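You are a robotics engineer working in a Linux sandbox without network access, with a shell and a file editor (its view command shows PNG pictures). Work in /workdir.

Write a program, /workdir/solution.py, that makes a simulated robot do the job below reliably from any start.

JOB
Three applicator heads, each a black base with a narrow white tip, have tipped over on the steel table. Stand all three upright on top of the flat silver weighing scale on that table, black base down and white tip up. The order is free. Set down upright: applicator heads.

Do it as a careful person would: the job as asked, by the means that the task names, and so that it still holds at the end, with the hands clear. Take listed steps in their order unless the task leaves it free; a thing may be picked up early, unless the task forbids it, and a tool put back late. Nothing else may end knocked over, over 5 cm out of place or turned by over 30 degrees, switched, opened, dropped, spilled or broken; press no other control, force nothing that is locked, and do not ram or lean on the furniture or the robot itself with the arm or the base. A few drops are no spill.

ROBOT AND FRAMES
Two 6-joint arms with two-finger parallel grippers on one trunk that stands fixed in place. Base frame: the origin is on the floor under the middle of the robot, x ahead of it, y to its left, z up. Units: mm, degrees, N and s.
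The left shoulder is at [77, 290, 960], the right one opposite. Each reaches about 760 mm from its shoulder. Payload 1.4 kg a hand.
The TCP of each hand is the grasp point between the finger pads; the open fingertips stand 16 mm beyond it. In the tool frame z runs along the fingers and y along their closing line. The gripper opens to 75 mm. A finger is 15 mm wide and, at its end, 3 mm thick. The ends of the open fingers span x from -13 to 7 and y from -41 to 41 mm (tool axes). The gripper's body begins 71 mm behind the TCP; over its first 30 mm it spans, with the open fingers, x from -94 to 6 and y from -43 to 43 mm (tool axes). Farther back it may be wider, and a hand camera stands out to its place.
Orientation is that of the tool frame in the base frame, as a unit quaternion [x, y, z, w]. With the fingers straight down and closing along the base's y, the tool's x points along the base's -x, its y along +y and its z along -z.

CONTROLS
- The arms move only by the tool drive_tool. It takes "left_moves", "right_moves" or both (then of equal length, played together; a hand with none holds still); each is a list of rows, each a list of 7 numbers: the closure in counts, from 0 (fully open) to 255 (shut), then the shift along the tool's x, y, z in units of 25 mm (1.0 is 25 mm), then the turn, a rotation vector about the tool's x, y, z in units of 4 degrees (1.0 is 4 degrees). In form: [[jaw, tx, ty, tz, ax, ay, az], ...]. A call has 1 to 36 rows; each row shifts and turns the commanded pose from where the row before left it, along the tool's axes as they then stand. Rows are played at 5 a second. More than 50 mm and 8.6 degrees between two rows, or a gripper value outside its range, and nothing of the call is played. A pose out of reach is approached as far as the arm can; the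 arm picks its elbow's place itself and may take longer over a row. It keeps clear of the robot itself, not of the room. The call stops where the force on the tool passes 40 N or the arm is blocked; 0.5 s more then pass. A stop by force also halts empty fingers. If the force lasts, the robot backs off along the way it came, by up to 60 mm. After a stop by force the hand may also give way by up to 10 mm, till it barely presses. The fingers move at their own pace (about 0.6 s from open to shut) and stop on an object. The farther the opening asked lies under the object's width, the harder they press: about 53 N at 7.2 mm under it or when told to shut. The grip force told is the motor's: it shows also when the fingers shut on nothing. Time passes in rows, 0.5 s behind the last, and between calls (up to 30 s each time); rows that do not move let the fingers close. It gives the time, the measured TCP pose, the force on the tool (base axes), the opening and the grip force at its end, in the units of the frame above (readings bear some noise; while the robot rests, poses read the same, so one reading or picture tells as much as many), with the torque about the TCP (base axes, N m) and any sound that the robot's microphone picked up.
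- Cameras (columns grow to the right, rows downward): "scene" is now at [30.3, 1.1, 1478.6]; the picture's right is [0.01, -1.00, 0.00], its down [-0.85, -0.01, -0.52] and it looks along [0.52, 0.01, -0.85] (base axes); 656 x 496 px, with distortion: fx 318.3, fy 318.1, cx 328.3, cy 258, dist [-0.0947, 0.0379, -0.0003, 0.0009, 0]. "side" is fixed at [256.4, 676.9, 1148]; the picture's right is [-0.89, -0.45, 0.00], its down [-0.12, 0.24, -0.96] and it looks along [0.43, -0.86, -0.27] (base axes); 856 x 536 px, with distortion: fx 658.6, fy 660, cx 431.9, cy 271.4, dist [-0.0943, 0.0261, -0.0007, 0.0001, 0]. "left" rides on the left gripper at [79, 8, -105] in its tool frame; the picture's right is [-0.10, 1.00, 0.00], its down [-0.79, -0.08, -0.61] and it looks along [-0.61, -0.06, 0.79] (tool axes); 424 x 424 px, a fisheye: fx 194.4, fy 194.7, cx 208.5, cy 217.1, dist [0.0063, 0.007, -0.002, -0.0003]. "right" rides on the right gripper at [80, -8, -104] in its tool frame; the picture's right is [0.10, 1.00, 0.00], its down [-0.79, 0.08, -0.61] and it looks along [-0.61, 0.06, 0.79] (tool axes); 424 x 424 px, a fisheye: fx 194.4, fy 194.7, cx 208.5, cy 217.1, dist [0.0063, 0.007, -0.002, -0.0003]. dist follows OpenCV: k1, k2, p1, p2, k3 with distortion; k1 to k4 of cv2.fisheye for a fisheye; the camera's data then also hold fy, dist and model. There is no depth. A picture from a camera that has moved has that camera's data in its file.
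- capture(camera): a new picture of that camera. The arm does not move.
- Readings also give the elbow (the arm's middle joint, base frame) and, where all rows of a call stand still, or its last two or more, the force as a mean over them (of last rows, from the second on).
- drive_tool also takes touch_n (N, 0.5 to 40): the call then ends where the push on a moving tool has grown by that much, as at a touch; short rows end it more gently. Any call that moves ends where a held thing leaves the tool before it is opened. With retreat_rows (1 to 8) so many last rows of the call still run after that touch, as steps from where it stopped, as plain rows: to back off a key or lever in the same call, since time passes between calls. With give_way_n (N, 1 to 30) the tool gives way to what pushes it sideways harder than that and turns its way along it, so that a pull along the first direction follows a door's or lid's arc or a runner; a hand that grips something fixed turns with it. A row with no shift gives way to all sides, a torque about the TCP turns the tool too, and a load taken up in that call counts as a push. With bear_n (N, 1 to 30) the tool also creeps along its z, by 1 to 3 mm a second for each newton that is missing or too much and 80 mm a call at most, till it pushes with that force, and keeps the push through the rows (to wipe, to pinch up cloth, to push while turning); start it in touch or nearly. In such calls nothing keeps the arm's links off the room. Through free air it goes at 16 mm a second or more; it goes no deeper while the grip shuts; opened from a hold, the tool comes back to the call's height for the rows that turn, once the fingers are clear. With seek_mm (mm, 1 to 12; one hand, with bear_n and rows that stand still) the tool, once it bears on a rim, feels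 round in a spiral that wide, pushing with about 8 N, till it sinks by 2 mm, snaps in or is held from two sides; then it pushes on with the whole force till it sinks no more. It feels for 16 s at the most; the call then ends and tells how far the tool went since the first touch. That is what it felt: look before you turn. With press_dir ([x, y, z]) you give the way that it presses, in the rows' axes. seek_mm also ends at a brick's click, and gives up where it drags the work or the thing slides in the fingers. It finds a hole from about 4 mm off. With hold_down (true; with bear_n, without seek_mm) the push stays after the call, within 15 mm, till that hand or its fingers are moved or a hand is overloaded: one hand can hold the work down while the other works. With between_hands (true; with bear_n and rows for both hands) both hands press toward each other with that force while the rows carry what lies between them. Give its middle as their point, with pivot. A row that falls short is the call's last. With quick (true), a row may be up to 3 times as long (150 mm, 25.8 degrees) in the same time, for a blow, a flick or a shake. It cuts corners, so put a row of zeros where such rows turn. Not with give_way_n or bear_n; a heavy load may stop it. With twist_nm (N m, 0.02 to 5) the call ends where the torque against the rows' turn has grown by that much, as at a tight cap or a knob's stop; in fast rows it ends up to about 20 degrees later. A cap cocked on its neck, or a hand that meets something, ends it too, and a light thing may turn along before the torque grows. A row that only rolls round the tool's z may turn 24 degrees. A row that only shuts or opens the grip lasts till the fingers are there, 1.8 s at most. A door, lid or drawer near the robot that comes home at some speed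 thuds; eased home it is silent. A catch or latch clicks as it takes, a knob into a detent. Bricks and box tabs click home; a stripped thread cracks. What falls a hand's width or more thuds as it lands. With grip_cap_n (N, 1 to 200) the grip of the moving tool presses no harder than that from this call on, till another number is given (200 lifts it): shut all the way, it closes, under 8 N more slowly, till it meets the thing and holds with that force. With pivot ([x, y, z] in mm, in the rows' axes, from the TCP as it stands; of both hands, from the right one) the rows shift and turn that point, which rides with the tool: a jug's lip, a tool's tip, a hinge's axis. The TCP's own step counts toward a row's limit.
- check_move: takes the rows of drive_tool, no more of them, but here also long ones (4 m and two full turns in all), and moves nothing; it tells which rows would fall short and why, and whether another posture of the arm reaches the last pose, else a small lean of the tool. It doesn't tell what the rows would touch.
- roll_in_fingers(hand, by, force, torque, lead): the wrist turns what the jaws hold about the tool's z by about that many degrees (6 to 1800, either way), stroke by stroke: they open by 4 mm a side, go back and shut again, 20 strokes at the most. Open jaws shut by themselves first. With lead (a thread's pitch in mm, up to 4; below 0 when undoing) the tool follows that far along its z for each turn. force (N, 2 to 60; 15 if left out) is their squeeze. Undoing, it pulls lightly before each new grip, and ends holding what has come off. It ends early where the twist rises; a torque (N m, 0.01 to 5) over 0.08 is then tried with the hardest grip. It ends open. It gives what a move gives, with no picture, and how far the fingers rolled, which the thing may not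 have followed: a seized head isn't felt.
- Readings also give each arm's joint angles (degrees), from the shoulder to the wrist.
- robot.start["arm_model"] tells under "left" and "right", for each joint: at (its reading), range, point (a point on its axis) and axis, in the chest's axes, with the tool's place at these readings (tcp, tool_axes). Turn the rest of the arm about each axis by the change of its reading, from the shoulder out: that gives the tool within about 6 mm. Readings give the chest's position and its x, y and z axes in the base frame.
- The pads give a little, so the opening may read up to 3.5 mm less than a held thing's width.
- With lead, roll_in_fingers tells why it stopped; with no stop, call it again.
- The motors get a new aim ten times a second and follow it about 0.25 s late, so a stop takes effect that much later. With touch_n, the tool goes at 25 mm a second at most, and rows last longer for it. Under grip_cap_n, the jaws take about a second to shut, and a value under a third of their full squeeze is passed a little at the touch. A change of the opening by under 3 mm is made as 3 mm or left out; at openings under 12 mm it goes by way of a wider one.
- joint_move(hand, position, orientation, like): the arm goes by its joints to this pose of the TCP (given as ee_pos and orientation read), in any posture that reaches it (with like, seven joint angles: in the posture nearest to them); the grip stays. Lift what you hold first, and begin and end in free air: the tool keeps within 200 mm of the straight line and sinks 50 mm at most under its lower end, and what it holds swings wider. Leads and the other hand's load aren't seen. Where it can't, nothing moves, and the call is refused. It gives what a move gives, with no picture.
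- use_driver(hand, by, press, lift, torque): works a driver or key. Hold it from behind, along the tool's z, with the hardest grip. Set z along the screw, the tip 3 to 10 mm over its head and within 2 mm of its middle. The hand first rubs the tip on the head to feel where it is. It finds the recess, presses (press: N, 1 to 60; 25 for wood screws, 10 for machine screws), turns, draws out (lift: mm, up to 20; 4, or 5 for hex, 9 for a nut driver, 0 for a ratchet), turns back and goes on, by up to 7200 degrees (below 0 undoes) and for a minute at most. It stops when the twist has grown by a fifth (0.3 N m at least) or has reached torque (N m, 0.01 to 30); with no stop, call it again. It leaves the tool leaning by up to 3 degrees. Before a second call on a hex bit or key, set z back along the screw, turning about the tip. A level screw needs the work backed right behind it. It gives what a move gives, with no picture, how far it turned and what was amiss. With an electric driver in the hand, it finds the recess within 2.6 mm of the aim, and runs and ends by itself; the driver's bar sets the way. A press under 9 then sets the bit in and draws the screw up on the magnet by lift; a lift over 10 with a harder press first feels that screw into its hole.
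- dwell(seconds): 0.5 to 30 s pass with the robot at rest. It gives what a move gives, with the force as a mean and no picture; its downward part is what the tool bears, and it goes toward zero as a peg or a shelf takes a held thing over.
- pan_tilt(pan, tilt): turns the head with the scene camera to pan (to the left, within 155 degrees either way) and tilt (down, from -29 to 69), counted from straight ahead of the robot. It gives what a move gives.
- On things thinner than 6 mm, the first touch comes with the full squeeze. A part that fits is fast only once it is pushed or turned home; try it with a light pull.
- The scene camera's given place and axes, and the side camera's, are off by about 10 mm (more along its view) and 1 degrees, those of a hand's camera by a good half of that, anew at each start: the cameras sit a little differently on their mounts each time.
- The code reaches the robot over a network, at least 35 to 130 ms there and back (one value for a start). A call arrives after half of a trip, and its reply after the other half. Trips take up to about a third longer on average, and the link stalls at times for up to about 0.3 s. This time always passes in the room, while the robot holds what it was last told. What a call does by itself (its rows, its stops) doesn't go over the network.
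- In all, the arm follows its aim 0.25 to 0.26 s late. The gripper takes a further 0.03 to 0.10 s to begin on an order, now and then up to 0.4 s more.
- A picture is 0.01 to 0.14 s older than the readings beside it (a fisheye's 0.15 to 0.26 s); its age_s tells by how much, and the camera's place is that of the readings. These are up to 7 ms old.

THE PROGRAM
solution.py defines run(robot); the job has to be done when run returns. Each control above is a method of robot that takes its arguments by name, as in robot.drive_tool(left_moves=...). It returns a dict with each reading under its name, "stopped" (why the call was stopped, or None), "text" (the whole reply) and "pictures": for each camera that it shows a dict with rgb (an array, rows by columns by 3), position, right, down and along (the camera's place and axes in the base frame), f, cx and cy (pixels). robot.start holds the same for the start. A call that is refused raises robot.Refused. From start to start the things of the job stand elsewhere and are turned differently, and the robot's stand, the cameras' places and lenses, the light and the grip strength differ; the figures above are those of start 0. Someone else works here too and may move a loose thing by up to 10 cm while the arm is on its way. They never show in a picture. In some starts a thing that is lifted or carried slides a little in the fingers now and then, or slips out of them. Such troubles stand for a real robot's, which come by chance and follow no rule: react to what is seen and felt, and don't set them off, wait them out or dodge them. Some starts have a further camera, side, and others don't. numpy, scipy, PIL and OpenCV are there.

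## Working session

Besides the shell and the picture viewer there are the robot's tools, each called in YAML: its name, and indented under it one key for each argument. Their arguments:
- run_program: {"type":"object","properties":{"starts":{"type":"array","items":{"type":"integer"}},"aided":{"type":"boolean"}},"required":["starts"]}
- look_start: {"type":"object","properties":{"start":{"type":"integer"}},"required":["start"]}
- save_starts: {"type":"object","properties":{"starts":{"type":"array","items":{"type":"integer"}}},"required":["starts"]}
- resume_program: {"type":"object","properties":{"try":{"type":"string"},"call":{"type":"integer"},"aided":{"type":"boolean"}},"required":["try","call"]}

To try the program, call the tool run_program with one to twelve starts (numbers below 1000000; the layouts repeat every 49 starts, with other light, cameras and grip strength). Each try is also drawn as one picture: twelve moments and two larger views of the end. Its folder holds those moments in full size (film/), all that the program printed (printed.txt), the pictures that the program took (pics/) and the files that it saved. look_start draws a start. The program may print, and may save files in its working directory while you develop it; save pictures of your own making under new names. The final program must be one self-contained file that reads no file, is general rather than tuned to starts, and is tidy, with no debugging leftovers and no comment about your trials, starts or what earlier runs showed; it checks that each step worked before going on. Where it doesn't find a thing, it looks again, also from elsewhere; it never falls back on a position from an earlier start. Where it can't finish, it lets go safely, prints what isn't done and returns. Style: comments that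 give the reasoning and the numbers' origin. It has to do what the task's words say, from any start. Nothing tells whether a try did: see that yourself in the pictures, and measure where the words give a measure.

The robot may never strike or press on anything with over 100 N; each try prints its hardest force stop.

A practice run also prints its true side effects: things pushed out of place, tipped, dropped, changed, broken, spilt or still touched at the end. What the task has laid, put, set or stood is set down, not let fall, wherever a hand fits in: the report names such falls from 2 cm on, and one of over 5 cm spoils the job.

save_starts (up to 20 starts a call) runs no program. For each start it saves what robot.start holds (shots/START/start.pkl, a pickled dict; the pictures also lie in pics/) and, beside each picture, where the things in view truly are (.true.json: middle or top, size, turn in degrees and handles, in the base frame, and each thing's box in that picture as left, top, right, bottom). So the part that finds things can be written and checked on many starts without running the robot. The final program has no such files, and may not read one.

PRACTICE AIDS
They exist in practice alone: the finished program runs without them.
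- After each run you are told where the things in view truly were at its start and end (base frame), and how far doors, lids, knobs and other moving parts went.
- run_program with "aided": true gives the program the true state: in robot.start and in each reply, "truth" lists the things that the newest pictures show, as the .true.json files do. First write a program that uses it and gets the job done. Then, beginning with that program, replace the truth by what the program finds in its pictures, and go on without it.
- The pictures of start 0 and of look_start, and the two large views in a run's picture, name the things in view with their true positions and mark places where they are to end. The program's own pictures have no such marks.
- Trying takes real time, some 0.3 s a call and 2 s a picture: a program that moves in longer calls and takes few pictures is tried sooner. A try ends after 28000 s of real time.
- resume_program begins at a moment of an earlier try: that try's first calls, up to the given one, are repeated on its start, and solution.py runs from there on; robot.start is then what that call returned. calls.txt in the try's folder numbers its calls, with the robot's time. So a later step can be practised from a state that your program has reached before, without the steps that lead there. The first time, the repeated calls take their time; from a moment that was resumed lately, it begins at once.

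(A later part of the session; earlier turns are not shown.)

```bash
cd /workdir; cat dev/mot2.py; cat dev/vis0.py; cat dev/fitfinger.py; cat dev/fithead.py; cat dev/mont.py
```

```text
np.set_printoptions(precision=1,suppress=True,linewidth=220)
def jaw_for(w): return float(np.clip(255*(1-w/75.0),0,255))
FRIC=np.array([0.15,0.9,0.7,0.55,0.4,0.33])
class Arm:
    def __init__(s,robot,hand):
        s.robot,s.hand=robot,hand; s.read(robot.start); s.cp,s.cR=s.p.copy(),s.R.copy(); s.jaw=0.0
        s.up,s.dn=FRIC.copy(),-FRIC.copy()
    def read(s,r):
        h=s.hand; s.r=r; s.p=np.array(r[h+'_ee_pos'],float); s.R=Rot.from_quat(r[h+'_orientation']).as_matrix()
        s.F=np.array(r[h+'_contact_force']); s.w=r[h+'_grip_width']; s.q=ik(h,s.p,s.R)[0]
    def play(s,poses,jaw=None,tag='',**kw):
        if jaw is not None: s.jaw=jaw
        for i in range(0,len(poses),36):
            rows=[]
            for p,R in poses[i:i+36]:
                rows.append([s.jaw,*map(float,s.cR.T@(p-s.cp)/25),*map(float,rotvec(s.cR.T@R)/4)]); s.cp,s.cR=p,R
            r=s.robot.drive_tool(**{s.hand+'_moves':rows},**kw); s.read(r)
            if r['stopped']: print(r['text'])
        return r
    def follow(s,qs,learn=False,tag='',**kw):
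        lead=ik(s.hand,s.cp,s.cR)[0]-s.q; q0=prev=s.q; poses=[]
        for q in qs:
            dq=q-prev; prev=q
            lead=lead+np.clip(abs(dq)/0.08,0,1)*(np.where(dq>0,s.up,s.dn)-lead); poses.append(fk(s.hand,q+lead))
        s.play(poses,**kw); p,R=fk(s.hand,qs[-1]); real=qs[-1]+lead-s.q
        print(f"{tag:7s} t={s.r['t']:.0f} dq",qs[-1]-q0,'lead',np.array2string(real,precision=2),'err',s.p-p,rotvec(s.R@R.T),'F',s.F,'w',s.w)
        if learn:
            mv=s.q-q0
            s.up=np.where(mv>0.4,0.4*s.up+0.6*real,s.up); s.dn=np.where(mv<-0.4,0.4*s.dn+0.6*real,s.dn)
    def line(s,p,R,step=10,turn=6,**kw):
        p=np.asarray(p,float); v=rotvec(R@s.R.T)
        n=int(max(2,np.ceil(1.3*np.linalg.norm(p-s.p)/step),np.ceil(1.3*np.linalg.norm(v)/turn)))
        f=np.arange(1,n+1)/n; f=0.4*f+0.6*np.sin(f*np.pi/2)
        s.follow([ik(s.hand,s.p+(p-s.p)*k,rot(v*k)@s.R)[0] for k in f],**kw)
    def swing(s,p,R,step=25,turn=6,**kw):
        q0=s.q; q1,D=ik(s.hand,np.asarray(p,float),R); print('swing',q1,round(D))
        for n in range(2,200):
            f=np.arange(n+1)/n; f=0.6*f+0.4*(1-np.cos(f*np.pi))/2
            qs=[q0+(q1-q0)*k for k in f]; ps=[fk(s.hand,q) for q in qs]
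            if all(np.linalg.norm(a[0]-b[0])<step and np.linalg.norm(rotvec(a[1].T@b[1]))<turn for a,b in zip(ps,ps[1:])): break
        s.follow(qs[1:],**kw)
    def hold(s,n=3,**kw): return s.play([(s.cp,s.cR)]*n,**kw)
def heads(r): return [(t['centre'],t['yaw'],t['tilt']) for t in r.get('truth',[]) if t['name']=='applicator head']
SN=[]
def snap(robot,A,cam=None):
    r=robot.capture(camera=cam or A.hand); SN.append(dict(cam=cam or A.hand,pic=r['pictures'][cam or A.hand],p=A.p,R=A.R,w=A.w,truth=r.get('truth')))
    import pickle; pickle.dump(SN,open('snaps.pkl','wb')); return r
from kin import *
from scipy.ndimage import map_coordinates
from scipy.optimize import least_squares
import copy
def prep(cam,sig=0.7):
    cam.g=cv2.GaussianBlur(cam.rgb.astype(np.float32).mean(2),(0,0),sig); return cam
def sample(img,uv):
    return map_coordinates(img,[uv[...,1],uv[...,0]],order=1,mode='nearest')
def find_edges(cam,uv,n,pol,reach):
    """offset along n of best edge; pol +1: brighter along n, -1 darker, 0 either"""
    s=np.arange(-reach-1,reach+1.01,0.25); v=sample(cam.g,uv[:,None]+s[None,:,None]*n[:,None])
    d=v[:,8:]-v[:,:-8]; m=(v[:,8:]+v[:,:-8])/2; s=s[4:-4]
    d=np.where(pol[:,None]==0,np.abs(d),d*pol[:,None])
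    k=np.argmax(d*np.exp(-0.5*(s/reach)**2),1); i=np.arange(len(k))
    # centroid of peak
    win=np.abs(s[None]-s[k][:,None])<=1.3; pk=(d*win).max(1); w=np.maximum(d-0.6*pk[:,None],0)*win+1e-9*win
    off=(w*s).sum(1)/w.sum(1)
    return off, np.maximum(pk,0)/(m[i,k]+25)
def polyline(cam,pts,step):
    P=[];T=[]
    for a,b in zip(pts,pts[1:]):
        n=max(1,int(np.linalg.norm(cam.proj(a)-cam.proj(b))/step)); f=(np.arange(n)+.5)/n
        P.append(a+f[:,None]*(b-a)); T.append(np.tile(unit(b-a),(n,1)))
    return np.vstack(P),np.vstack(T)
def moved(cam,x):
    c=copy.copy(cam); c.p=cam.p+x[:3]; c.R=rot(x[3:6])@cam.R; return c
def in_tool(pic,p,R):
    c=prep(Cam(pic)); c.p=(c.p-p)@R; c.R=R.T@c.R; return c
def rings(spec,e=2.0,n=40):
    t=np.arange(n)*2*np.pi/n; cx,cy=np.sign(np.cos(t))*np.abs(np.cos(t))**(2/e),np.sign(np.sin(t))*np.abs(np.sin(t))**(2/e)
    return np.vstack([np.c_[w*cx,d*cy,np.full(n,a)] for a,w,d in spec])
def lying(xy,heading,z=800):
    R=rot([0,0,heading+90])@rot([99,0,0]); 
    return np.array([xy[0],xy[1],z+6.8])-R@[0,0,22],R
from vis0 import *
import pickle
np.set_printoptions(precision=2,suppress=True,linewidth=200)
ZO=np.array([-56,-48,-40,-30,-20,-10,0,8,14.]); ZI=np.array([13,5,-5,-15,-25,-33.])
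sh0=np.r_[[21,21,18,14,10,6.8,4.5,3,1.7],16,-5,[-7,-14,-22,-31,-40,-50]]
def outline(sh,side,w=75):
    o=[(7,y,z) for y,z in zip(sh[:9],ZO)]+[(7,.9,sh[9]),(6.5,0,sh[9]),(sh[10],0,sh[9])]+[(x,0,z) for x,z in zip(sh[11:],ZI)]
    o=np.array(o,float); o[:,1]=side*(o[:,1]+w/2); return o
def pts(sh):
    P=[];T=[];S=[]
    for side in (1,-1):
        o=outline(sh,side)
        for j,(a,b) in enumerate(zip(o,o[1:])):
            n=1 if j in(9,) else 2 if j==8 else 4; f=(np.arange(n)+.5)/n
            P.append(a+f[:,None]*(b-a)); T.append(np.tile(unit(b-a),(n,1))); S+= [side]*n
    return np.vstack(P),np.vstack(T),np.array(S)
def normals(c,P,T,S):
    uv=c.proj(P); t=c.proj(P+0.1*T)-uv; t/=np.linalg.norm(t,axis=1)[:,None]
    return uv,np.c_[-t[:,1],t[:,0]]*S[:,None]
cams=[]
for i in range(50):
    s=pickle.load(open(f'/workdir/shots/{i}/start.pkl','rb'))
    for h in SIDE: cams.append(in_tool(s['pictures'][h],np.array(s[h+'_ee_pos']),Rot.from_quat(s[h+'_orientation']).as_matrix()))
sh=sh0.copy(); X=np.zeros((100,6)); SIG=np.array([5,5,5,.5,.5,.5])
P,T,S=pts(sh)
for i,c in enumerate(cams):
    uv,n=normals(c,P,T,S); g=np.arange(-12,12.1,1.5); D=np.stack(np.meshgrid(g,g,g),-1).reshape(-1,3)
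    U=c.proj(P[None]-D[:,None]); a=sample(c.g,U+2*n); b=sample(c.g,U-2*n)
    sc=np.clip((a-b)/(a+b+50),-.15,.15).mean(1); X[i,:3]=D[np.argmax(sc)]
for it,reach in enumerate([4,3,3,2.5,2,2,2]):
    P,T,S=pts(sh); H=np.zeros((len(sh),)*2); G=np.zeros(len(sh)); rms=[]
    for i,c0 in enumerate(cams):
        c=moved(c0,X[i]); uv,n=normals(c,P,T,S); off,st=find_edges(c,uv,n,np.ones(len(P)),reach)
        w=np.clip(st/0.25,0,1)/np.sqrt(1+(off/(reach/3))**2)/0.6
        Jx=np.stack([((moved(c0,X[i]+.01*e).proj(P)-uv)*n).sum(1)/.01 for e in np.eye(6)],1)*w[:,None]
        Js=np.stack([((c.proj(pts(sh+.01*e)[0])-uv)*n).sum(1)/.01 for e in np.eye(len(sh))],1)*w[:,None]
        A=Jx.T@Jx+np.diag(SIG**-2.); b=Jx.T@(off*w)-X[i]/SIG**2; Ai=np.linalg.inv(A); B=Jx.T@Js
        H+=Js.T@Js-B.T@Ai@B; G+=Js.T@(off*w)-B.T@Ai@b; c0.tmp=(Ai,b,B); rms.append(np.sqrt((off**2*w**2).sum()/(w**2).sum()))
    ds=np.linalg.solve(H+0.05*np.eye(len(sh)),G)*(it>0); sh+=ds
    for i,c0 in enumerate(cams): Ai,b,B=c0.tmp; X[i]+=Ai@(b-B@ds)
    print(it,np.mean(rms),np.max(rms),sh)
print('left',X[::2].mean(0),X[::2].std(0)); print('right',X[1::2].mean(0),X[1::2].std(0)); print(np.abs(X).max(0)); print(X[:2])
tp=np.array([c.p for c in cams]); print('given',tp[::2].mean(0),tp[::2].std(0),'true',(tp+X[:,:3])[::2].std(0))
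pickle.dump((sh,X),open('finger.pkl','wb'))
from vis0 import *
import pickle
np.set_printoptions(precision=2,suppress=True,linewidth=200)
AW=[17,21,26,31,36,40,42.5,43.7]
sh0=np.r_[15.5,9, 9,15,8.7, 13.7,7.8, 17,13,7.3, [10.5,11,10.7,9.7,8,5.7,3.4,1.2],[6,6.2,6,5.5,4.6,3.3,2,.7],2.0,2.0]
def parts(s):
    return [rings([(0,s[0],s[1]),(s[2],s[3],s[4])],s[26]),rings([(s[2],s[5],s[6]),(s[7],s[8],s[9])],s[26]),rings([(a if i else s[7],s[10+i],s[18+i]) for i,a in enumerate(AW)],s[27])]
def contour(c,o,R,PT,step=1.5):
    U=[c.proj(o+p@R.T) for p in PT]; Hs=[cv2.convexHull(u.astype(np.float32),returnPoints=False)[:,0] for u in U]
    tipside=((c.p-o)@R)[2]>17; out=[]
    for k,(u,h) in enumerate(zip(U,Hs)):
        h2=np.roll(h,-1); L=np.linalg.norm(u[h2]-u[h],axis=1); cum=np.r_[0,np.cumsum(L)]
        s=np.arange(step/2,cum[-1],step); j=np.searchsorted(cum,s)-1; f=(s-cum[j])/L[j]
        t=(u[h2]-u[h])[j]/L[j][:,None]; n=np.c_[t[:,1],-t[:,0]]; uv=u[h][j]+f[:,None]*(u[h2]-u[h])[j]
        ins=[np.array([cv2.pointPolygonTest(U[m][Hs[m]].astype(np.float32),(float(a),float(b)),False)>0 for a,b in uv+0.8*n]) if m!=k else np.zeros(len(s),bool) for m in range(3)]
        if k<2: keep=~ins[1-k]&~(ins[2]&tipside); pol=np.ones(len(s))
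        else: inb=ins[0]|ins[1]; keep=~inb|tipside; pol=-1.*inb
        off=sum(len(p) for p in PT[:k]); out.append((h[j][keep]+off,h2[j][keep]+off,f[keep],n[keep],pol[keep]))
    return [np.concatenate(x) for x in zip(*out)]
S=pickle.load(open('/workdir/runs/005_start0/snaps.pkl','rb')); _,XF=pickle.load(open('finger.pkl','rb'))
V=[]
for i,k in ((0,0),(1,0),(2,0),(3,0),(4,0),(5,0),(6,0),(8,1),(1,1),(2,1),(4,1),(19,0)):
    s=S[i]; c=moved(in_tool(s['pic'],s['p'],s['R']),XF[1]); c.p=s['p']+s['R']@c.p; c.R=s['R']@c.R
    o,R=lying((600+100*k,-132),-90) if i<19 else (np.array([554,-9,800.]),rot([0,0,102]))
    V.append([c,o,R])
sh=sh0.copy(); X=np.zeros((len(V),6)); SIG=np.array([8,8,8,3,3,3.])
def world(v,x,P): return v[1]+v[2]@[0,0,15]+x[:3]+(P-[0,0,15])@(rot(x[3:])@v[2]).T
for i,v in enumerate(V):
    c=v[0]; a,b,f,n,pol=contour(c,v[1],v[2],parts(sh)); M=np.vstack(parts(sh)); P=M[a]+f[:,None]*(M[b]-M[a])
    g=np.arange(-14,14.1,1); D=np.stack(np.meshgrid(g,g,g[8:-8:3]),-1).reshape(-1,3)
    U=c.proj(world(v,np.zeros(6),P)[None]+D[:,None]); p,q=sample(c.g,U+1.5*n),sample(c.g,U-1.5*n); d=(p-q)/(p+q+50)
    X[i,:3]=D[np.argmax(np.clip(np.where(pol==0,abs(d),d*pol),-.15,.15).mean(1))]
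PR=np.full(len(sh),1.5); PR[0]=.1; PR[1]=.15; PR[26:]=.3
for it,reach in enumerate([4,4,3,3,2.5,2,2,2,2,2]):
    H=np.diag(PR**-2); G=(sh0-sh)/PR**2; rms=[]
    for i,v in enumerate(V):
        c=v[0]; o=world(v,X[i],np.zeros(3)); a,b,f,n,pol=contour(c,o,rot(X[i,3:])@v[2],parts(sh))
        def U(x,s): M=np.vstack(parts(s)); return c.proj(world(v,x,M[a]+f[:,None]*(M[b]-M[a])))
        uv=U(X[i],sh); off,st=find_edges(c,uv,n,pol,reach); w=np.clip(st/0.2,0,1)/np.sqrt(1+(off/(reach/3))**2)/0.6
        Jx=np.stack([((U(X[i]+.01*e,sh)-uv)*n).sum(1)/.01 for e in np.eye(6)],1)*w[:,None]
        Js=np.stack([((U(X[i],sh+.01*e)-uv)*n).sum(1)/.01 for e in np.eye(len(sh))],1)*w[:,None]
        A=Jx.T@Jx+np.diag(SIG**-2.); bb=Jx.T@(off*w)-X[i]/SIG**2; Ai=np.linalg.inv(A); B=Jx.T@Js
        H+=Js.T@Js-B.T@Ai@B; G+=Js.T@(off*w)-B.T@Ai@bb; c.tmp=(Ai,bb,B,uv); rms.append(np.sqrt((off**2*w**2).sum()/(w**2).sum()))
    ds=np.linalg.solve(H,G)*(it>0); sh+=ds
    for i,v in enumerate(V): Ai,bb,B,_=v[0].tmp; X[i]+=Ai@(bb-B@ds)
print(np.array(rms)); print(sh[:10],sh[10:18],sh[18:26],sh[26:],sep='\n'); print(X)
out=[]
for v in V:
    c=v[0]; uv=c.tmp[3]; m=np.round(uv.mean(0)); a=cv2.resize(cv2.getRectSubPix(c.rgb[...,::-1].copy(),(101,101),tuple(m)),None,fx=3,fy=3,interpolation=cv2.INTER_CUBIC)
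    for u in uv: cv2.circle(a,tuple(np.round((u-m+50)*3+1).astype(int).tolist()),0,(0,0,255),-1)
    out.append(a)
cv2.imwrite('/tmp/m.png',np.vstack([np.hstack(out[:6]),np.hstack(out[6:])]))
import sys, cv2, numpy as np
# usage: mont.py out cols scale x0,y0,x1,y1|- files...
out,cols,sc,crop=sys.argv[1],int(sys.argv[2]),float(sys.argv[3]),sys.argv[4]
ims=[]
for f in sys.argv[5:]:
    a=cv2.imread(f)
    if crop!='-':
        x0,y0,x1,y1=map(int,crop.split(',')); a=a[y0:y1,x0:x1]
    a=cv2.resize(a,None,fx=sc,fy=sc,interpolation=cv2.INTER_CUBIC if sc>1 else cv2.INTER_AREA)
    cv2.putText(a,f.split('/')[-3][-7:]+' '+f.split('/')[-1][:-4],(3,12),0,0.45,(0,255,255)); ims.append(a)
h=max(a.shape[0] for a in ims); w=max(a.shape[1] for a in ims)
ims=[cv2.copyMakeBorder(a,0,h-a.shape[0],0,w-a.shape[1],cv2.BORDER_CONSTANT) for a in ims]
while len(ims)%cols: ims.append(np.zeros_like(ims[0]))
cv2.imwrite(out,np.vstack([np.hstack(ims[i:i+cols]) for i in range(0,len(ims),cols)]))
```

View /workdir/start0/pics/000_scene.png

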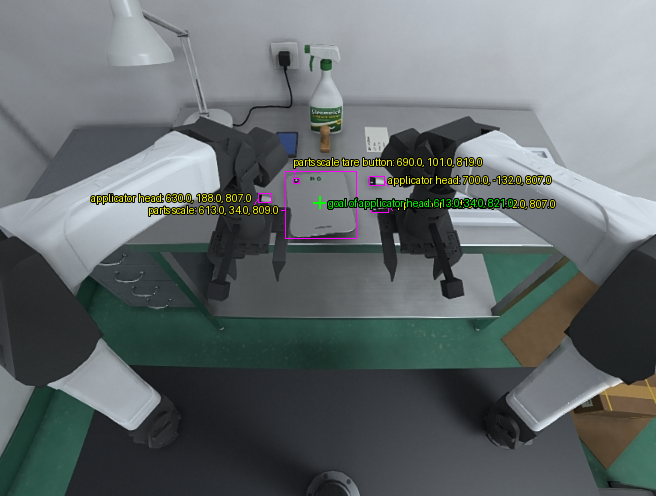

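```bash
cd /workdir; ls runs/006_start14 runs/006_start14/pics runs/005_start0/pics; cat dev/e2.py; cat dev/e3.py; python3 - <<'E'
import json
for i in range(49):
    t=json.load(open(f'/workdir/shots/{i}/pics/000_scene.true.json'))
    t=t if isinstance(t,list) else t.get('things',t)
    s=[x for x in t if x['name']=='parts scale']
    h=[x for x in t if x['name']=='applicator head']
    print(i,[(x['centre'][:2],x['yaw']) for x in s],[x['centre'][:2] for x in h])
E
```

```text
runs/005_start0/pics:
000_left.json
000_left.png
000_right.json
000_right.png
000_scene.json
000_scene.png
000_side.json
000_side.png
003_right.json
003_right.png
008_right.json
008_right.png
013_right.json
013_right.png
018_right.json
018_right.png
023_right.json
023_right.png
027_right.json
027_right.png
043_right.json
043_right.png
045_right.json
045_right.png
047_right.json
047_right.png
054_right.json
054_right.png
055_side.json
055_side.png
059_right.json
059_right.png
061_right.json
061_right.png
064_right.json
064_right.png
066_right.json
066_right.png
074_right.json
074_right.png
075_side.json
075_side.png
078_right.json
078_right.png
081_right.json
081_right.png
083_right.json
083_right.png
086_scene.json
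086_scene.png

runs/006_start14:
calls.txt
film
film.png
pics
printed.txt
snaps.pkl
solution.py

runs/006_start14/pics:
000_left.json
000_left.png
000_right.json
000_right.png
000_scene.json
000_scene.png
000_side.json
000_side.png
005_scene.json
005_scene.png
008_right.json
008_right.png
011_right.json
011_right.png
013_right.json
013_right.png
016_right.json
016_right.png
018_right.json
018_right.png
020_right.json
020_right.png
023_scene.json
023_scene.png
026_scene.json
026_scene.png
029_right.json
029_right.png
032_right.json
032_right.png
034_right.json
034_right.png
037_right.json
037_right.png
039_right.json
039_right.png
041_right.json
041_right.png
044_scene.json
044_scene.png
047_scene.json
047_scene.png
050_left.json
050_left.png
053_left.json
053_left.png
055_left.json
055_left.png
058_left.json
058_left.png
060_left.json
060_left.png
063_left.json
063_left.png
065_scene.json
065_scene.png
068_scene.json
068_scene.png
def run(robot):
    L,A=Arm(robot,'left'),Arm(robot,'right')
    C1=np.array([-5,0,16.]); C2=np.array([7,0,16.])
    # close-ups
    for az,t,d,z in ((0,25,70,830),(0,45,70,840),(35,40,60,835),(-25,45,50,835),(70,35,40,835)):
        R=tool(az,t); A.swing(np.array([600,-132,z+45])+d*azim(az)*0.6-R@C2,R,tag='over'); logq(A)
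        A.line(A.cp-[0,0,45],step=12,tag='down'); logq(A); snap(robot,A)
        A.line(A.cp+[0,0,45],step=12,tag='up'); logq(A)
    R=tool(88,35,180)
    tgt=np.array([600,-132+22-4-9.8,800.])-R@C1
    A.swing(tgt+[0,0,70],R,jaw=jaw_for(55),tag='over'); logq(A); snap(robot,A)
    for dv in ([3,0,0],[3,0,0],[3,0,0],[3,0,0],[-3,0,0],[-3,0,0],[-3,0,0],[-3,0,0],[0,3,0],[0,3,0],[0,-3,0],[0,-3,0]):
        A.line(A.cp+dv,tag='jog'); logq(A)
    A.line(tgt+[0,0,35],step=10,tag='down'); logq(A); snap(robot,A)
    A.line(A.cp+(tgt+[0,0,22]-A.p),step=8,tag='down'); logq(A); snap(robot,A)
    A.line(A.cp+(tgt+[0,0,8]-A.p),step=8,tag='down'); logq(A); snap(robot,A)
    for k in range(5):
        e=tgt-A.p; A.line(A.cp+[e[0],e[1],-3],tag='touch'); logq(A); print('   C1',A.p+A.R@C1)
    snap(robot,A); snap(robot,A,'side')
    A.line(A.cp+[0,0,8],tag='ease'); logq(A)
    A.hold(7,jaw=255,grip_cap_n=15,tag='shut'); print(heads(snap(robot,A)))
    A.line(A.cp+[0,0,80],step=12,tag='lift'); logq(A); print(heads(snap(robot,A)))
    R=tool(15,57); spot=np.array([560,0,818+4.])-R@C2
    A.swing(spot+[0,0,70],R,tag='turn'); logq(A); print(heads(snap(robot,A)))
    A.line(spot+[0,0,25],step=10,tag='down'); logq(A); print(heads(snap(robot,A)))
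    A.line(A.cp+(spot+[0,0,8]-A.p),step=8,tag='down'); logq(A)
    for k in range(5):
        A.line(A.cp+[0,0,-3],tag='touch'); logq(A); print('   C2',A.p+A.R@C2)
    print(heads(snap(robot,A))); snap(robot,A,'side')
    A.line(A.cp+[0,0,8],tag='ease'); logq(A)
    A.hold(4,jaw=jaw_for(50),tag='open'); print(heads(snap(robot,A)))
    A.line(A.cp-A.cR[:,2]*40+[0,0,20],step=10,tag='back'); print(heads(snap(robot,A)))
    A.line(A.cp-A.cR[:,2]*40+[0,0,20],step=10,tag='back'); print(heads(snap(robot,A)))
    A.swing([260,-465,1000],tool(0,0),tag='park'); snap(robot,A,'scene')
def run(robot):
    L,A=Arm(robot,'left'),Arm(robot,'right')
    L.swing([260,465,1000],tool(0,0),tag='park'); A.swing([260,-465,1000],tool(0,0),tag='park')
    robot.pan_tilt(pan=0,tilt=48); r=snap(robot,A,'scene'); print(heads(r))
    E=np.array([0,0,16.])
    for arm,roll,az,sel in ((A,-85,8,lambda h:h[0][0]+(h[0][1]>0)*999),(A,-85,12,lambda h:-h[0][0]+(h[0][1]>0)*999),(L,-85,-5,lambda h:-h[0][1])):
        h=min(heads(r),key=sel); c=np.array(h[0]); print('target',h)
        R=tool(az,57,roll); top=np.array([c[0]+7,c[1]+13,817.])-R@E
        arm.swing(top+[-15,0,50],R,jaw=255,grip_cap_n=10,tag='over'); r=snap(robot,arm)
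        arm.line(top+[0,0,20],R,tag='down',learn=True); arm.line(top+[0,0,8],R,tag='down',learn=True); snap(robot,arm)
        arm.line(top+[0,0,-8],R,tag='press'); r=snap(robot,arm); print(heads(r))
        d=np.array([-30,0,0.]) if c[0]>660 or c[1]>0 else np.array([-35,-12,0.])
        for k in (1,2,3 if c[0]>660 else 2.5):
            arm.line(top+[0,0,-8]+k*d,R,step=6,tag='drag'); r=snap(robot,arm); print(heads(r))
        arm.line(arm.p+[0,0,50],R,tag='up',learn=True); r=snap(robot,arm,'scene'); print(heads(r))
        arm.swing([260,465*SIDE[arm.hand],1000],tool(0,0),jaw=0,tag='park'); r=snap(robot,arm,'scene'); print(heads(r))
0 [([613.0, 34.0], 98.0)] [[600.0, -132.0], [630.0, 188.0], [700.0, -132.0]]
1 [([689.0, -19.0], -69.0)] [[650.0, -182.0], [680.0, 138.0], [750.0, -182.0]]
2 [([646.0, 55.0], -93.0)] [[600.0, -132.0], [630.0, 188.0], [700.0, -132.0]]
3 [([594.0, 3.0], 91.0)] [[600.0, -132.0], [630.0, 188.0], [700.0, -132.0]]
4 [([669.0, -4.0], 87.0)] [[600.0, -182.0], [630.0, 138.0], [700.0, -182.0]]
5 [([574.0, 85.0], 89.0)] [[600.0, -82.0], [630.0, 238.0], [700.0, -82.0]]
6 [([587.0, 84.0], -74.0)] [[600.0, -82.0], [630.0, 238.0], [700.0, -82.0]]
7 [([644.0, 77.0], -84.0)] [[600.0, -82.0], [630.0, 238.0], [700.0, -82.0]]
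8 [([695.0, -20.0], 74.0)] [[650.0, -182.0], [680.0, 138.0], [750.0, -182.0]]
9 [([619.0, 44.0], -99.0)] [[600.0, -132.0], [630.0, 188.0], [700.0, -132.0]]
10 [([568.0, 86.0], 94.0)] [[600.0, -82.0], [630.0, 238.0], [700.0, -82.0]]
11 [([634.0, 75.0], 101.0)] [[600.0, -82.0], [630.0, 238.0], [700.0, -82.0]]
12 [([713.0, 31.0], 8.0)] [[650.0, -132.0], [680.0, 188.0], [750.0, -132.0]]
13 [([624.0, 105.0], -92.0)] [[600.0, -82.0], [630.0, 238.0], [700.0, -82.0]]
14 [([661.0, 99.0], 98.0)] [[650.0, -82.0], [680.0, 238.0], [750.0, -82.0]]
15 [([649.0, -21.0], 6.0)] [[600.0, -182.0], [630.0, 138.0], [700.0, -182.0]]
16 [([610.0, 31.0], -75.0)] [[600.0, -132.0], [630.0, 188.0], [700.0, -132.0]]
17 [([595.0, 20.0], -177.0)] [[600.0, -132.0], [630.0, 188.0], [700.0, -132.0]]
18 [([666.0, -29.0], 180.0)] [[600.0, -182.0], [630.0, 138.0], [700.0, -182.0]]
19 [([594.0, -3.0], -84.0)] [[600.0, -182.0], [630.0, 138.0], [700.0, -182.0]]
20 [([630.0, -17.0], -110.0)] [[600.0, -182.0], [630.0, 138.0], [700.0, -182.0]]
21 [([648.0, 36.0], -108.0)] [[600.0, -132.0], [630.0, 188.0], [700.0, -132.0]]
22 [([633.0, -23.0], 77.0)] [[650.0, -182.0], [680.0, 138.0], [750.0, -182.0]]
23 [([644.0, -12.0], 96.0)] [[600.0, -182.0], [630.0, 138.0], [700.0, -182.0]]
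24 [([639.0, 28.0], -8.0)] [[600.0, -132.0], [630.0, 188.0], [700.0, -132.0]]
25 [([663.0, -22.0], -85.0)] [[600.0, -182.0], [630.0, 138.0], [700.0, -182.0]]
26 [([580.0, 30.0], -78.0)] [[600.0, -132.0], [630.0, 188.0], [700.0, -132.0]]
27 [([649.0, -36.0], -98.0)] [[600.0, -182.0], [630.0, 138.0], [700.0, -182.0]]
28 [([621.0, 87.0], 84.0)] [[600.0, -82.0], [630.0, 238.0], [700.0, -82.0]]
29 [([591.0, 42.0], 101.0)] [[600.0, -132.0], [630.0, 188.0], [700.0, -132.0]]
30 [([582.0, 115.0], 91.0)] [[600.0, -82.0], [630.0, 238.0], [700.0, -82.0]]
31 [([598.0, 36.0], 87.0)] [[600.0, -132.0], [630.0, 188.0], [700.0, -132.0]]
32 [([628.0, 66.0], -87.0)] [[600.0, -82.0], [630.0, 238.0], [700.0, -82.0]]
33 [([641.0, 90.0], -1.0)] [[600.0, -82.0], [630.0, 238.0], [700.0, -82.0]]
34 [([657.0, 40.0], -101.0)] [[600.0, -132.0], [630.0, 188.0], [700.0, -132.0]]
35 [([623.0, 23.0], -4.0)] [[600.0, -132.0], [630.0, 188.0], [700.0, -132.0]]
36 [([587.0, 22.0], 106.0)] [[600.0, -132.0], [630.0, 188.0], [700.0, -132.0]]
37 [([575.0, 4.0], 95.0)] [[600.0, -132.0], [630.0, 188.0], [700.0, -132.0]]
38 [([670.0, 15.0], 83.0)] [[600.0, -132.0], [630.0, 188.0], [700.0, -132.0]]
39 [([577.0, 45.0], 82.0)] [[600.0, -132.0], [630.0, 188.0], [700.0, -132.0]]
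40 [([586.0, -49.0], -90.0)] [[600.0, -182.0], [630.0, 138.0], [700.0, -182.0]]
41 [([590.0, 34.0], 100.0)] [[600.0, -132.0], [630.0, 188.0], [700.0, -132.0]]
42 [([632.0, 75.0], -6.0)] [[650.0, -82.0], [680.0, 238.0], [750.0, -82.0]]
43 [([637.0, 88.0], 73.0)] [[600.0, -82.0], [630.0, 238.0], [700.0, -82.0]]
44 [([597.0, 26.0], -70.0)] [[600.0, -132.0], [630.0, 188.0], [700.0, -132.0]]
45 [([588.0, 49.0], -93.0)] [[600.0, -82.0], [630.0, 238.0], [700.0, -82.0]]
46 [([604.0, 69.0], 84.0)] [[600.0, -82.0], [630.0, 238.0], [700.0, -82.0]]
47 [([632.0, -28.0], -104.0)] [[650.0, -182.0], [680.0, 138.0], [750.0, -182.0]]
48 [([657.0, 32.0], 92.0)] [[600.0, -132.0], [630.0, 188.0], [700.0, -132.0]]
```

```bash
cd /workdir; python3 dev/mont.py /tmp/m.png 2 2 170,150,500,380 runs/006_start14/pics/005_scene.png runs/004_start0/pics/005_scene.png runs/005_start0/pics/086_scene.png runs/006_start14/pics/068_scene.png; cat runs/006_start14/printed.txt | head -120
```

```text
swing [-34.    5.1  94.8  80.1  90.  -34. ] 393
park    t=4 dq [-58.4  -0.3   7.4  -6.9   0.4 -58.5] lead [-0.19 -0.47  0.55 -0.25 -0.04 -0.13] err [-0.3  1.3  1.2] [ 0.7 -0.2 -0.2] F [5.1 2.6 3.2] w 75.0
swing [-34.    5.1  94.8  80.1  90.  -34. ] 393
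park    t=5 dq [-4.5 -0.3  2.7 -2.1 -0.4 -4.8] lead [-0.39 -0.42  0.31 -0.26 -0.56 -0.57] err [-0.1  1.   0.4] [-0.3 -0.2 -0. ] F [ 2.6 -1.2  0.7] w 75.0
[([650.0, -82.0, 807.0], 0.0, 99), ([680.0, 238.0, 807.0], 0.0, 99), ([750.0, -82.0, 807.0], 0.0, 99)]
target ([650.0, -82.0, 807.0], 0.0, 99)
swing [ 30.8  48.1  85.2  -8.1 108.9 -72.1] 419
over    t=13 dq [ 64.5  43.5 -10.  -87.9  18.8 -38.4] lead [ 0.19  0.94 -0.64 -0.51  0.45 -0.61] err [ 0.4 -0.   0.7] [ 0.3 -0.1 -0.2] F [-7.1 -5.3  1.6] w 0.0
down    t=15 dq [-0.8  6.2 -3.9 -2.3 -0.7 -0.8] lead [-0.18  0.84 -0.86  0.15 -0.09 -0.28] err [0.6 1.6 0.2] [ 0.4 -0.3  0.3] F [-6.8 -3.3 -0.7] w 0.0
down    t=16 dq [-0.   1.5  0.  -1.   0.3  0. ] lead [-0.12  0.94 -0.39 -0.19  0.41  0.02] err [ 0.1 -0.6  0.4] [-0.   0.  -0.1] F [-4.9 -2.1  2.4] w 0.0
press   t=17 dq [ 0.1  2.2 -0.  -2.2  0.   0. ] lead [0.03 1.49 0.03 0.19 0.15 0.12] err [ 3.6  1.4 10. ] [ 0.5 -1.2 -0.2] F [1.7 1.1 2.6] w 0.0
[([652.0, -81.0, 809.0], 0.0, 92), ([680.0, 238.0, 807.0], 0.0, 99), ([750.0, -82.0, 807.0], 0.0, 99)]
drag    t=20 dq [ 0.8 -5.8 13.7 -6.4  0.4  0.6] lead [ 0.19 -0.83  0.04 -0.13  0.45  0.45] err [-2.6 -1.9 -3.2] [-0.4  0.5  0.1] F [ 4.3  1.9 -2.1] w 0.0
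[([651.0, -83.0, 807.0], -1.0, 99), ([680.0, 238.0, 807.0], 0.0, 99), ([750.0, -82.0, 807.0], 0.0, 99)]
drag    t=22 dq [ 1.  -5.4 11.  -5.9  0.9  0.7] lead [ 0.26 -0.84  0.52 -1.01  0.61  0.61] err [-2.  -1.9 -3. ] [-0.6  0.9  0.2] F [ 3.6  1.4 -2.1] w 0.0
[([651.0, -83.0, 807.0], -1.0, 99), ([680.0, 238.0, 807.0], 0.0, 99), ([750.0, -82.0, 807.0], 0.0, 99)]
drag    t=24 dq [ 0.7 -2.5  5.2 -3.6  0.7  0.6] lead [ 0.26 -0.77  0.31 -0.88  0.62  0.61] err [-2.6 -2.3 -3.1] [-0.6  0.9  0.2] F [ 3.3  1.2 -2.6] w 0.0
[([651.0, -83.0, 807.0], -1.0, 99), ([680.0, 238.0, 807.0], 0.0, 99), ([750.0, -82.0, 807.0], 0.0, 99)]
up      t=26 dq [ 0.  -8.  -0.1  7.1  0.2  0.2] lead [ 0.24 -0.84 -0.51  0.52  0.21  0.31] err [1.4 0.1 2.4] [ 0.1 -0.3 -0.2] F [ 2.2  0.4 -3.1] w 0.0
[([651.0, -83.0, 807.0], -1.0, 99), ([680.0, 238.0, 807.0], 0.0, 99), ([750.0, -82.0, 807.0], 0.0, 99)]
swing [-34.    5.1  94.8  80.1  90.  -34. ] 393
park    t=32 dq [-66.2 -30.2 -17.  102.  -20.4  37.2] lead [-0.14 -0.75 -0.01  0.06 -0.21  0.35] err [ 0.7 -0.6  3.7] [-0.2 -0.3  0. ] F [ 2.6 -1.5 -0.5] w 74.6
[([651.0, -83.0, 807.0], -1.0, 99), ([680.0, 238.0, 807.0], 0.0, 99), ([750.0, -82.0, 807.0], 0.0, 99)]
target ([750.0, -82.0, 807.0], 0.0, 99)
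swing [ 24.8  70.1  42.7  10.9 100.7 -77.9] 500
over    t=40 dq [ 58.9  65.1 -51.3 -69.7  10.7 -43.9] lead [ 0.14  1.01 -1.11 -0.22  0.26 -0.27] err [-0.9 -0.7 -1.3] [-0.2  0.2 -0.1] F [-7.6 -3.6  1.4] w 0.0
down    t=42 dq [ -0.6  10.  -13.4   3.1  -0.6  -0.3] lead [-0.1   0.68 -1.08  1.04 -0.09 -0.38] err [ 0.1 -0.5 -3.5] [ 0.1  0.1 -0. ] F [ 8.5  5.2 -2.3] w 0.0
down    t=43 dq [ 0.1  0.9  0.2 -1.1  0.1 -0.1] lead [ 0.03  1.03 -0.4   0.24  0.37 -0.13] err [-1.7 -0.3 -3.9] [-0.3  0.4  0.1] F [-3.2 -2.1  3.6] w 0.0
press   t=44 dq [-0.   2.  -1.1 -1.4 -0.   0.2] lead [-0.08  0.51  1.56 -0.92  0.18  0.34] err [ 3.6  1.9 11.1] [ 0.4 -1.  -0. ] F [-7.2 -3.4  3.1] w 0.0
[([651.0, -83.0, 807.0], -1.0, 99), ([680.0, 238.0, 807.0], 0.0, 99), ([753.0, -81.0, 810.0], -1.0, 91)]
drag    t=47 dq [  1.2 -12.3  27.  -13.4   0.9   0.7] lead [ 0.14 -1.16  0.51 -0.33  0.18  0.42] err [ 0.2 -0.5 -1.1] [-0.3  0.1 -0.1] F [ 8.1  2.9 -1.3] w 0.0
[([651.0, -83.0, 807.0], -1.0, 99), ([680.0, 238.0, 807.0], 0.0, 99), ([752.0, -82.0, 807.0], 0.0, 99)]
drag    t=49 dq [ 1.4 -7.4 15.1 -7.8  0.9  0.9] lead [ 0.23 -1.15  0.56 -0.36  0.4   0.75] err [ 1.  -0.6 -0.7] [-0.4  0.1  0.2] F [ 6.9  3.1 -1.5] w 0.0
[([649.0, -84.0, 807.0], 0.0, 99), ([680.0, 238.0, 807.0], 0.0, 99), ([752.0, -82.0, 807.0], 0.0, 99)]
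drag    t=51 dq [ 1.6 -5.9 12.1 -6.2  1.3  1.3] lead [ 0.21 -1.02  0.66 -0.3   0.39  0.8 ] err [2.  0.2 1.7] [-0.3 -0.2  0.2] F [ 4.9  1.7 -2.8] w 0.0
[([634.0, -90.0, 807.0], 4.0, 99), ([680.0, 238.0, 807.0], 0.0, 99), ([752.0, -82.0, 807.0], 0.0, 99)]
up      t=53 dq [-0.  -6.2 -1.   7.3 -0.1  0.4] lead [ 0.06 -1.08 -0.62  0.55 -0.06  0.4 ] err [ 0.3  0.5 -0.7] [-0.2  0.1  0. ] F [-3.4 -2.9 -2.7] w 0.0
[([634.0, -90.0, 807.0], 4.0, 99), ([680.0, 238.0, 807.0], 0.0, 99), ([752.0, -82.0, 807.0], 0.0, 99)]
swing [-34.    5.1  94.8  80.1  90.  -34. ] 393
park    t=61 dq [-62.3 -47.4  16.1  87.1 -13.7  42. ] lead [-0.45 -0.64  0.67  0.22 -0.33  0.23] err [0.9 0.6 4.2] [-0.5 -0.3  0.2] F [ 3.3 -1.3  1.3] w 74.6
[([634.0, -90.0, 807.0], 4.0, 99), ([680.0, 238.0, 807.0], 0.0, 99), ([752.0, -82.0, 807.0], 0.0, 99)]
target ([680.0, 238.0, 807.0], 0.0, 99)
swing [ -1.   42.3  96.6 -15.8  84.9  81.7] 387
over    t=67 dq [ 32.9  37.7   1.7 -95.6  -5.5 115.9] lead [ 0.08  0.7  -0.02 -0.64 -0.33  0.39] err [-4.2 -1.  -7.3] [-0.   1.  -0.2] F [-1.6  0.8  2. ] w 1.0
down    t=68 dq [-0.   6.4 -4.9 -2.5  0.1  0.1] lead [-0.04  0.73 -0.35 -0.43 -0.04  0.15] err [2.  0.4 1. ] [-0.  -0.3  0.3] F [-6.7 -0.2  2.5] w 1.0
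down    t=69 dq [-0.   1.5  0.5 -1.7 -0.3 -0.2] lead [-0.1   1.15  0.55  0.44 -0.15 -0.25] err [ 1.9 -0.9  5.9] [-0.  -1.1 -0.3] F [ 0.6 -0.2  2.1] w 0.9
press   t=70 dq [-0.   2.7 -0.2 -1.4  0.2  0.1] lead [-0.04  1.7   0.2   1.93  0.42 -0.29] err [ 9.4  0.8 18.4] [-0.3 -3.2  0.3] F [-5.1 -0.5  3.5] w 0.9
[([634.0, -90.0, 807.0], 4.0, 99), ([683.0, 238.0, 808.0], 4.0, 97), ([752.0, -82.0, 807.0], 0.0, 99)]
drag    t=73 dq [ 0.  -4.  10.6 -3.4 -0.  -0.5] lead [-0.02  0.03  0.93  2.89  0.09 -0.24] err [10.2  0.5 21. ] [ 0.2 -4.1  0. ] F [ 4.1 -0.2  0.6] w 0.9
[([634.0, -90.0, 807.0], 4.0, 99), ([659.0, 237.0, 807.0], 8.0, 98), ([752.0, -82.0, 807.0], 0.0, 99)]
drag    t=76 dq [-0.1 -3.3  9.5 -2.1 -0.1  0. ] lead [-0.03 -0.06  0.93  3.21  0.24 -0.27] err [10.5 -0.5 21.2] [-0.4 -4.3 -0.2] F [ 4.5  0.5 -0.2] w 0.9
[([634.0, -90.0, 807.0], 4.0, 99), ([635.0, 234.0, 807.0], 18.0, 98), ([752.0, -82.0, 807.0], 0.0, 99)]
drag    t=79 dq [-0.  -3.1  8.9 -1.5  0.4 -0.3] lead [-0.11  0.2   0.98  2.82  0.21 -0.44] err [11.   0.3 21.5] [ 0.1 -4.2  0.2] F [ 3.  -0.8 -1.1] w 0.9
[([634.0, -90.0, 807.0], 4.0, 99), ([610.0, 232.0, 809.0], 29.0, 90), ([752.0, -82.0, 807.0], 0.0, 99)]
up      t=81 dq [-0.1 -9.3 -4.4 18.  -0.2 -0.1] lead [-0.13 -0.78 -0.55  0.49 -0.02 -0.13] err [-0.6 -0.6  0.4] [ 0.1 -0.  -0.3] F [-0.7 -0.2 -3.2] w 1.0
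[([634.0, -90.0, 807.0], 4.0, 99), ([609.0, 231.0, 807.0], 29.0, 99), ([752.0, -82.0, 807.0], 0.0, 99)]
swing [-34.    5.1  94.8  80.1  90.  -34. ] 393
park    t=86 dq [ -32.8  -24.4  -20.7  101.9    5.4 -115.4] lead [-0.1  -0.52 -0.17  0.32  0.31  0.06] err [0.  0.9 2.8] [ 0.3 -0.3 -0.3] F [ 0.4  0.  -2.7] w 75.0
[([634.0, -90.0, 807.0], 4.0, 99), ([609.0, 231.0, 807.0], 29.0, 99), ([752.0, -82.0, 807.0], 0.0, 99)]
```

View /tmp/m.png

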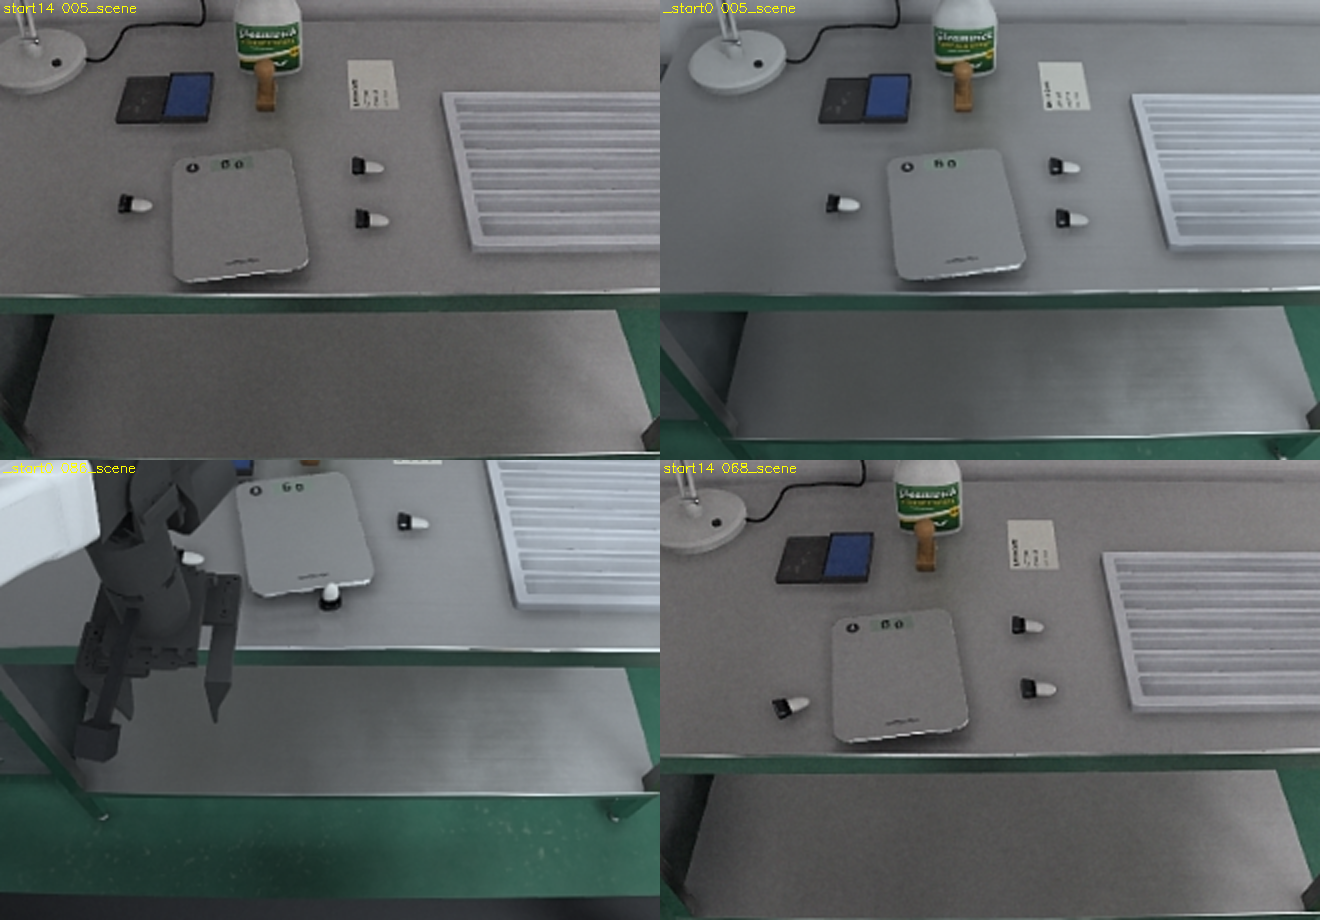

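View /workdir/runs/005_start0/film.png

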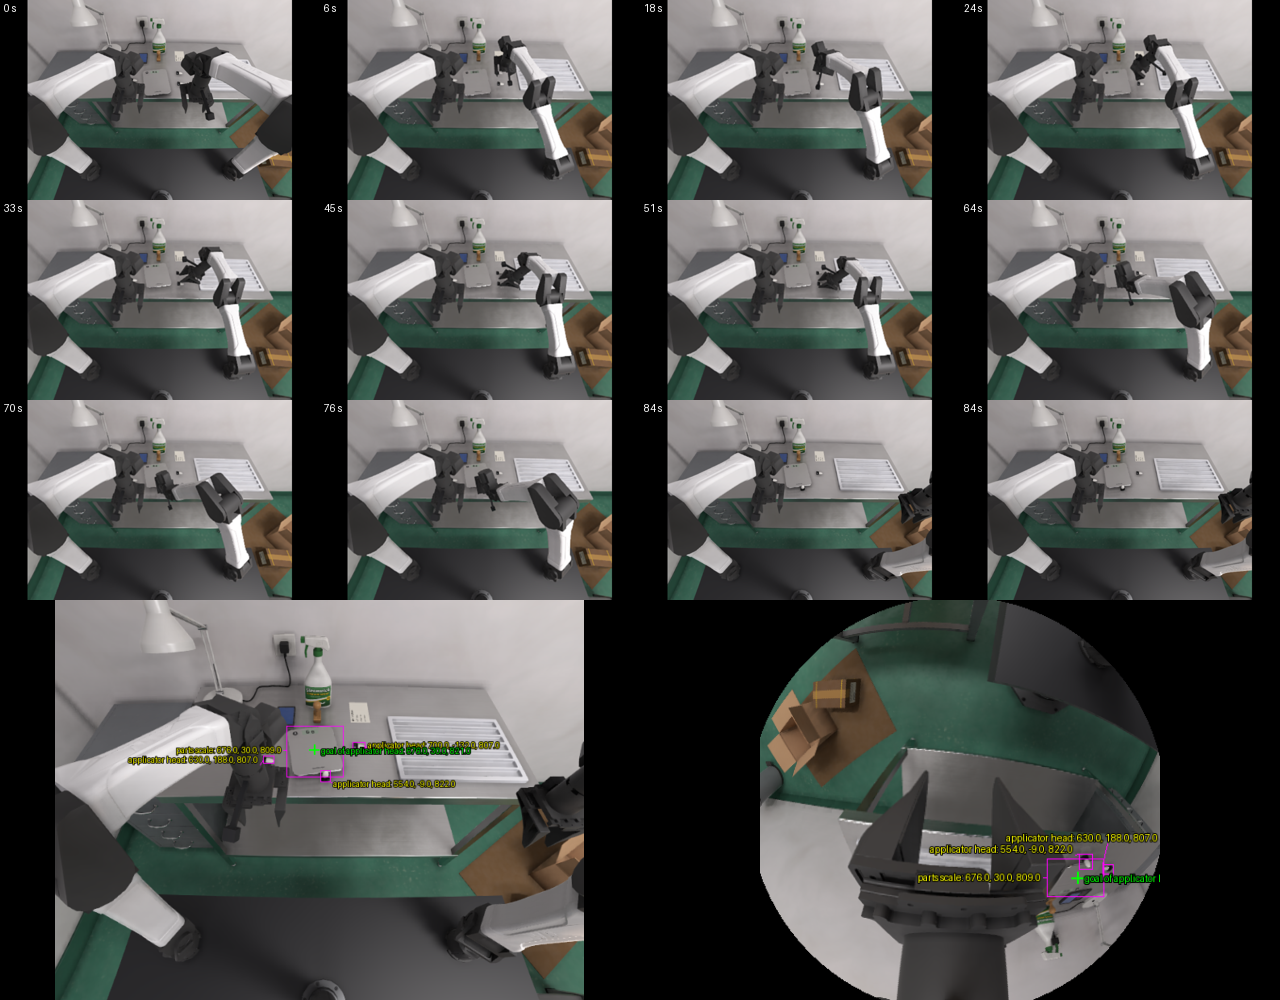

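```bash
cd /workdir; python3 -c "
import json;print(json.load(open('shots/0/pics/000_scene.true.json')))"; P=runs/005_start0/pics; Q=runs/006_start14/pics; python3 dev/mont.py /tmp/m.png 4 0.9 - $P/003_right.png $P/008_right.png $P/043_right.png $P/054_right.png $P/064_right.png $P/074_right.png $P/081_right.png $P/083_right.png $Q/008_right.png $Q/011_right.png $Q/055_left.png $Q/060_left.png; grep -n "touch\|C2\|C1\|ease" runs/005_start0/printed.txt | cut -c1-200 | head -40
```

```text
{'time_s': 0.0, 'things': [{'name': 'applicator head', 'centre': [600.0, -132.0, 807.0], 'size': [31.0, 18.0, 44.0], 'yaw': 0.0, 'tilt': 99, 'foot_top_z': [795.0, 819.0], 'box': [371, 202, 388, 212]}, {'name': 'parts scale', 'centre': [613.0, 34.0, 809.0], 'size': [170.0, 220.0, 18.0], 'yaw': 98.0, 'tilt': 0, 'foot_top_z': [800.0, 818.0], 'box': [285, 171, 356, 238]}, {'name': 'applicator head', 'centre': [630.0, 188.0, 807.0], 'size': [31.0, 18.0, 44.0], 'yaw': 0.0, 'tilt': 99, 'foot_top_z': [795.0, 819.0], 'box': [258, 193, 271, 202]}, {'name': 'applicator head', 'centre': [700.0, -132.0, 807.0], 'size': [31.0, 18.0, 44.0], 'yaw': 0.0, 'tilt': 99, 'foot_top_z': [795.0, 819.0], 'box': [369, 176, 384, 185]}, {'name': 'parts scale tare button', 'centre': [690.0, 101.0, 819.0], 'handles': [[690.0, 101.0, 821.0]], 'moves': 'slides', 'axis': [0.0, 0.0, -1.0], 'now': -0.0, 'shut_open': [0.0, 2.0], 'box': [293, 178, 299, 183]}]}
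69:touch      t=48.9 cmd [ 608.5 -128.6  817.4] err [-7.9  0.2  4.6] [ 0.6 -0.7 -0.5] F [ 8.3 -0.2  1.4] w 55.0 0.1  []
71:   C1 [ 601.  -123.2  806.1]
72:touch      t=49.7 cmd [ 607.7 -129.1  814.4] err [-7.1  1.4  7.9] [ 1.1 -0.9 -0.6] F [12.7 -0.4  0.8] w 55.0 0.1  []
74:   C1 [ 601.1 -122.3  806.4]
75:touch      t=50.5 cmd [ 606.9 -130.3  811.4] err [-6.5  1.5 10.2] [ 1.4 -1.1 -0.6] F [ 4.5 -0.6  3.7] w 55.0 0.0  []
77:   C1 [ 600.9 -123.3  805.8]
78:touch      t=51.3 cmd [ 606.4 -130.3  808.4] err [-6.2  2.2 13.4] [ 1.7 -1.3 -0.6] F [7.4 0.5 2.9] w 55.0 0.0  []
80:   C1 [ 600.8 -122.5  806. ]
81:touch      t=52.2 cmd [ 606.  -131.1  805.4] err [-5.8  2.6 15.9] [ 2.  -1.3 -0.7] F [2.2 0.4 3.6] w 55.0 0.0  []
83:   C1 [ 600.8 -122.9  805.5]
84:ease       t=53.3 cmd [ 606.  -131.1  813.4] err [-5.9  2.5  8.5] [ 2.  -1.3 -0.7] F [1.6 0.1 0.4] w 55.0 0.0  []
100:touch      t=68.3 cmd [560.2  -4.1 840.1] err [-12.4  -0.2  -2.1] [ 0.1 -0.2 -0.7] F [-1.9 -0.8  1.7] w 30.4 11.1  []
102:   C2 [557.2  -1.9 823.5]
103:touch      t=69.1 cmd [560.2  -4.1 837.1] err [-12.3   0.3  -1.9] [ 0.1 -0.2 -0.7] F [-1.6 -1.1  1.3] w 30.4 11.4  []
105:   C2 [557.3  -1.4 820.7]
106:touch      t=69.9 cmd [560.2  -4.1 834.1] err [-12.3   0.5  -2.2] [ 0.1 -0.2 -0.7] F [-2.2 -1.2  2.6] w 30.4 11.9  []
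108:   C2 [557.3  -1.2 817.4]
109:touch      t=70.8 cmd [560.2  -4.1 831.1] err [-10.9   0.3  -1.1] [ 0.2 -0.3 -0.6] F [-1.9  0.   2.2] w 30.4 12.3  []
111:   C2 [558.7  -1.4 815.5]
112:touch      t=71.6 cmd [560.2  -4.1 828.1] err [-10.8   0.6  -1.3] [ 0.1 -0.4 -0.7] F [-2.1 -0.7  2. ] w 30.4 11.4  []
114:   C2 [558.8  -1.1 812.3]
116:ease       t=72.7 cmd [560.2  -4.1 836.1] err [-12.   -0.2  -9.6] [-0.1 -0.1 -0.7] F [ 0.6  1.1 -1.5] w 30.4 11.5  []
```

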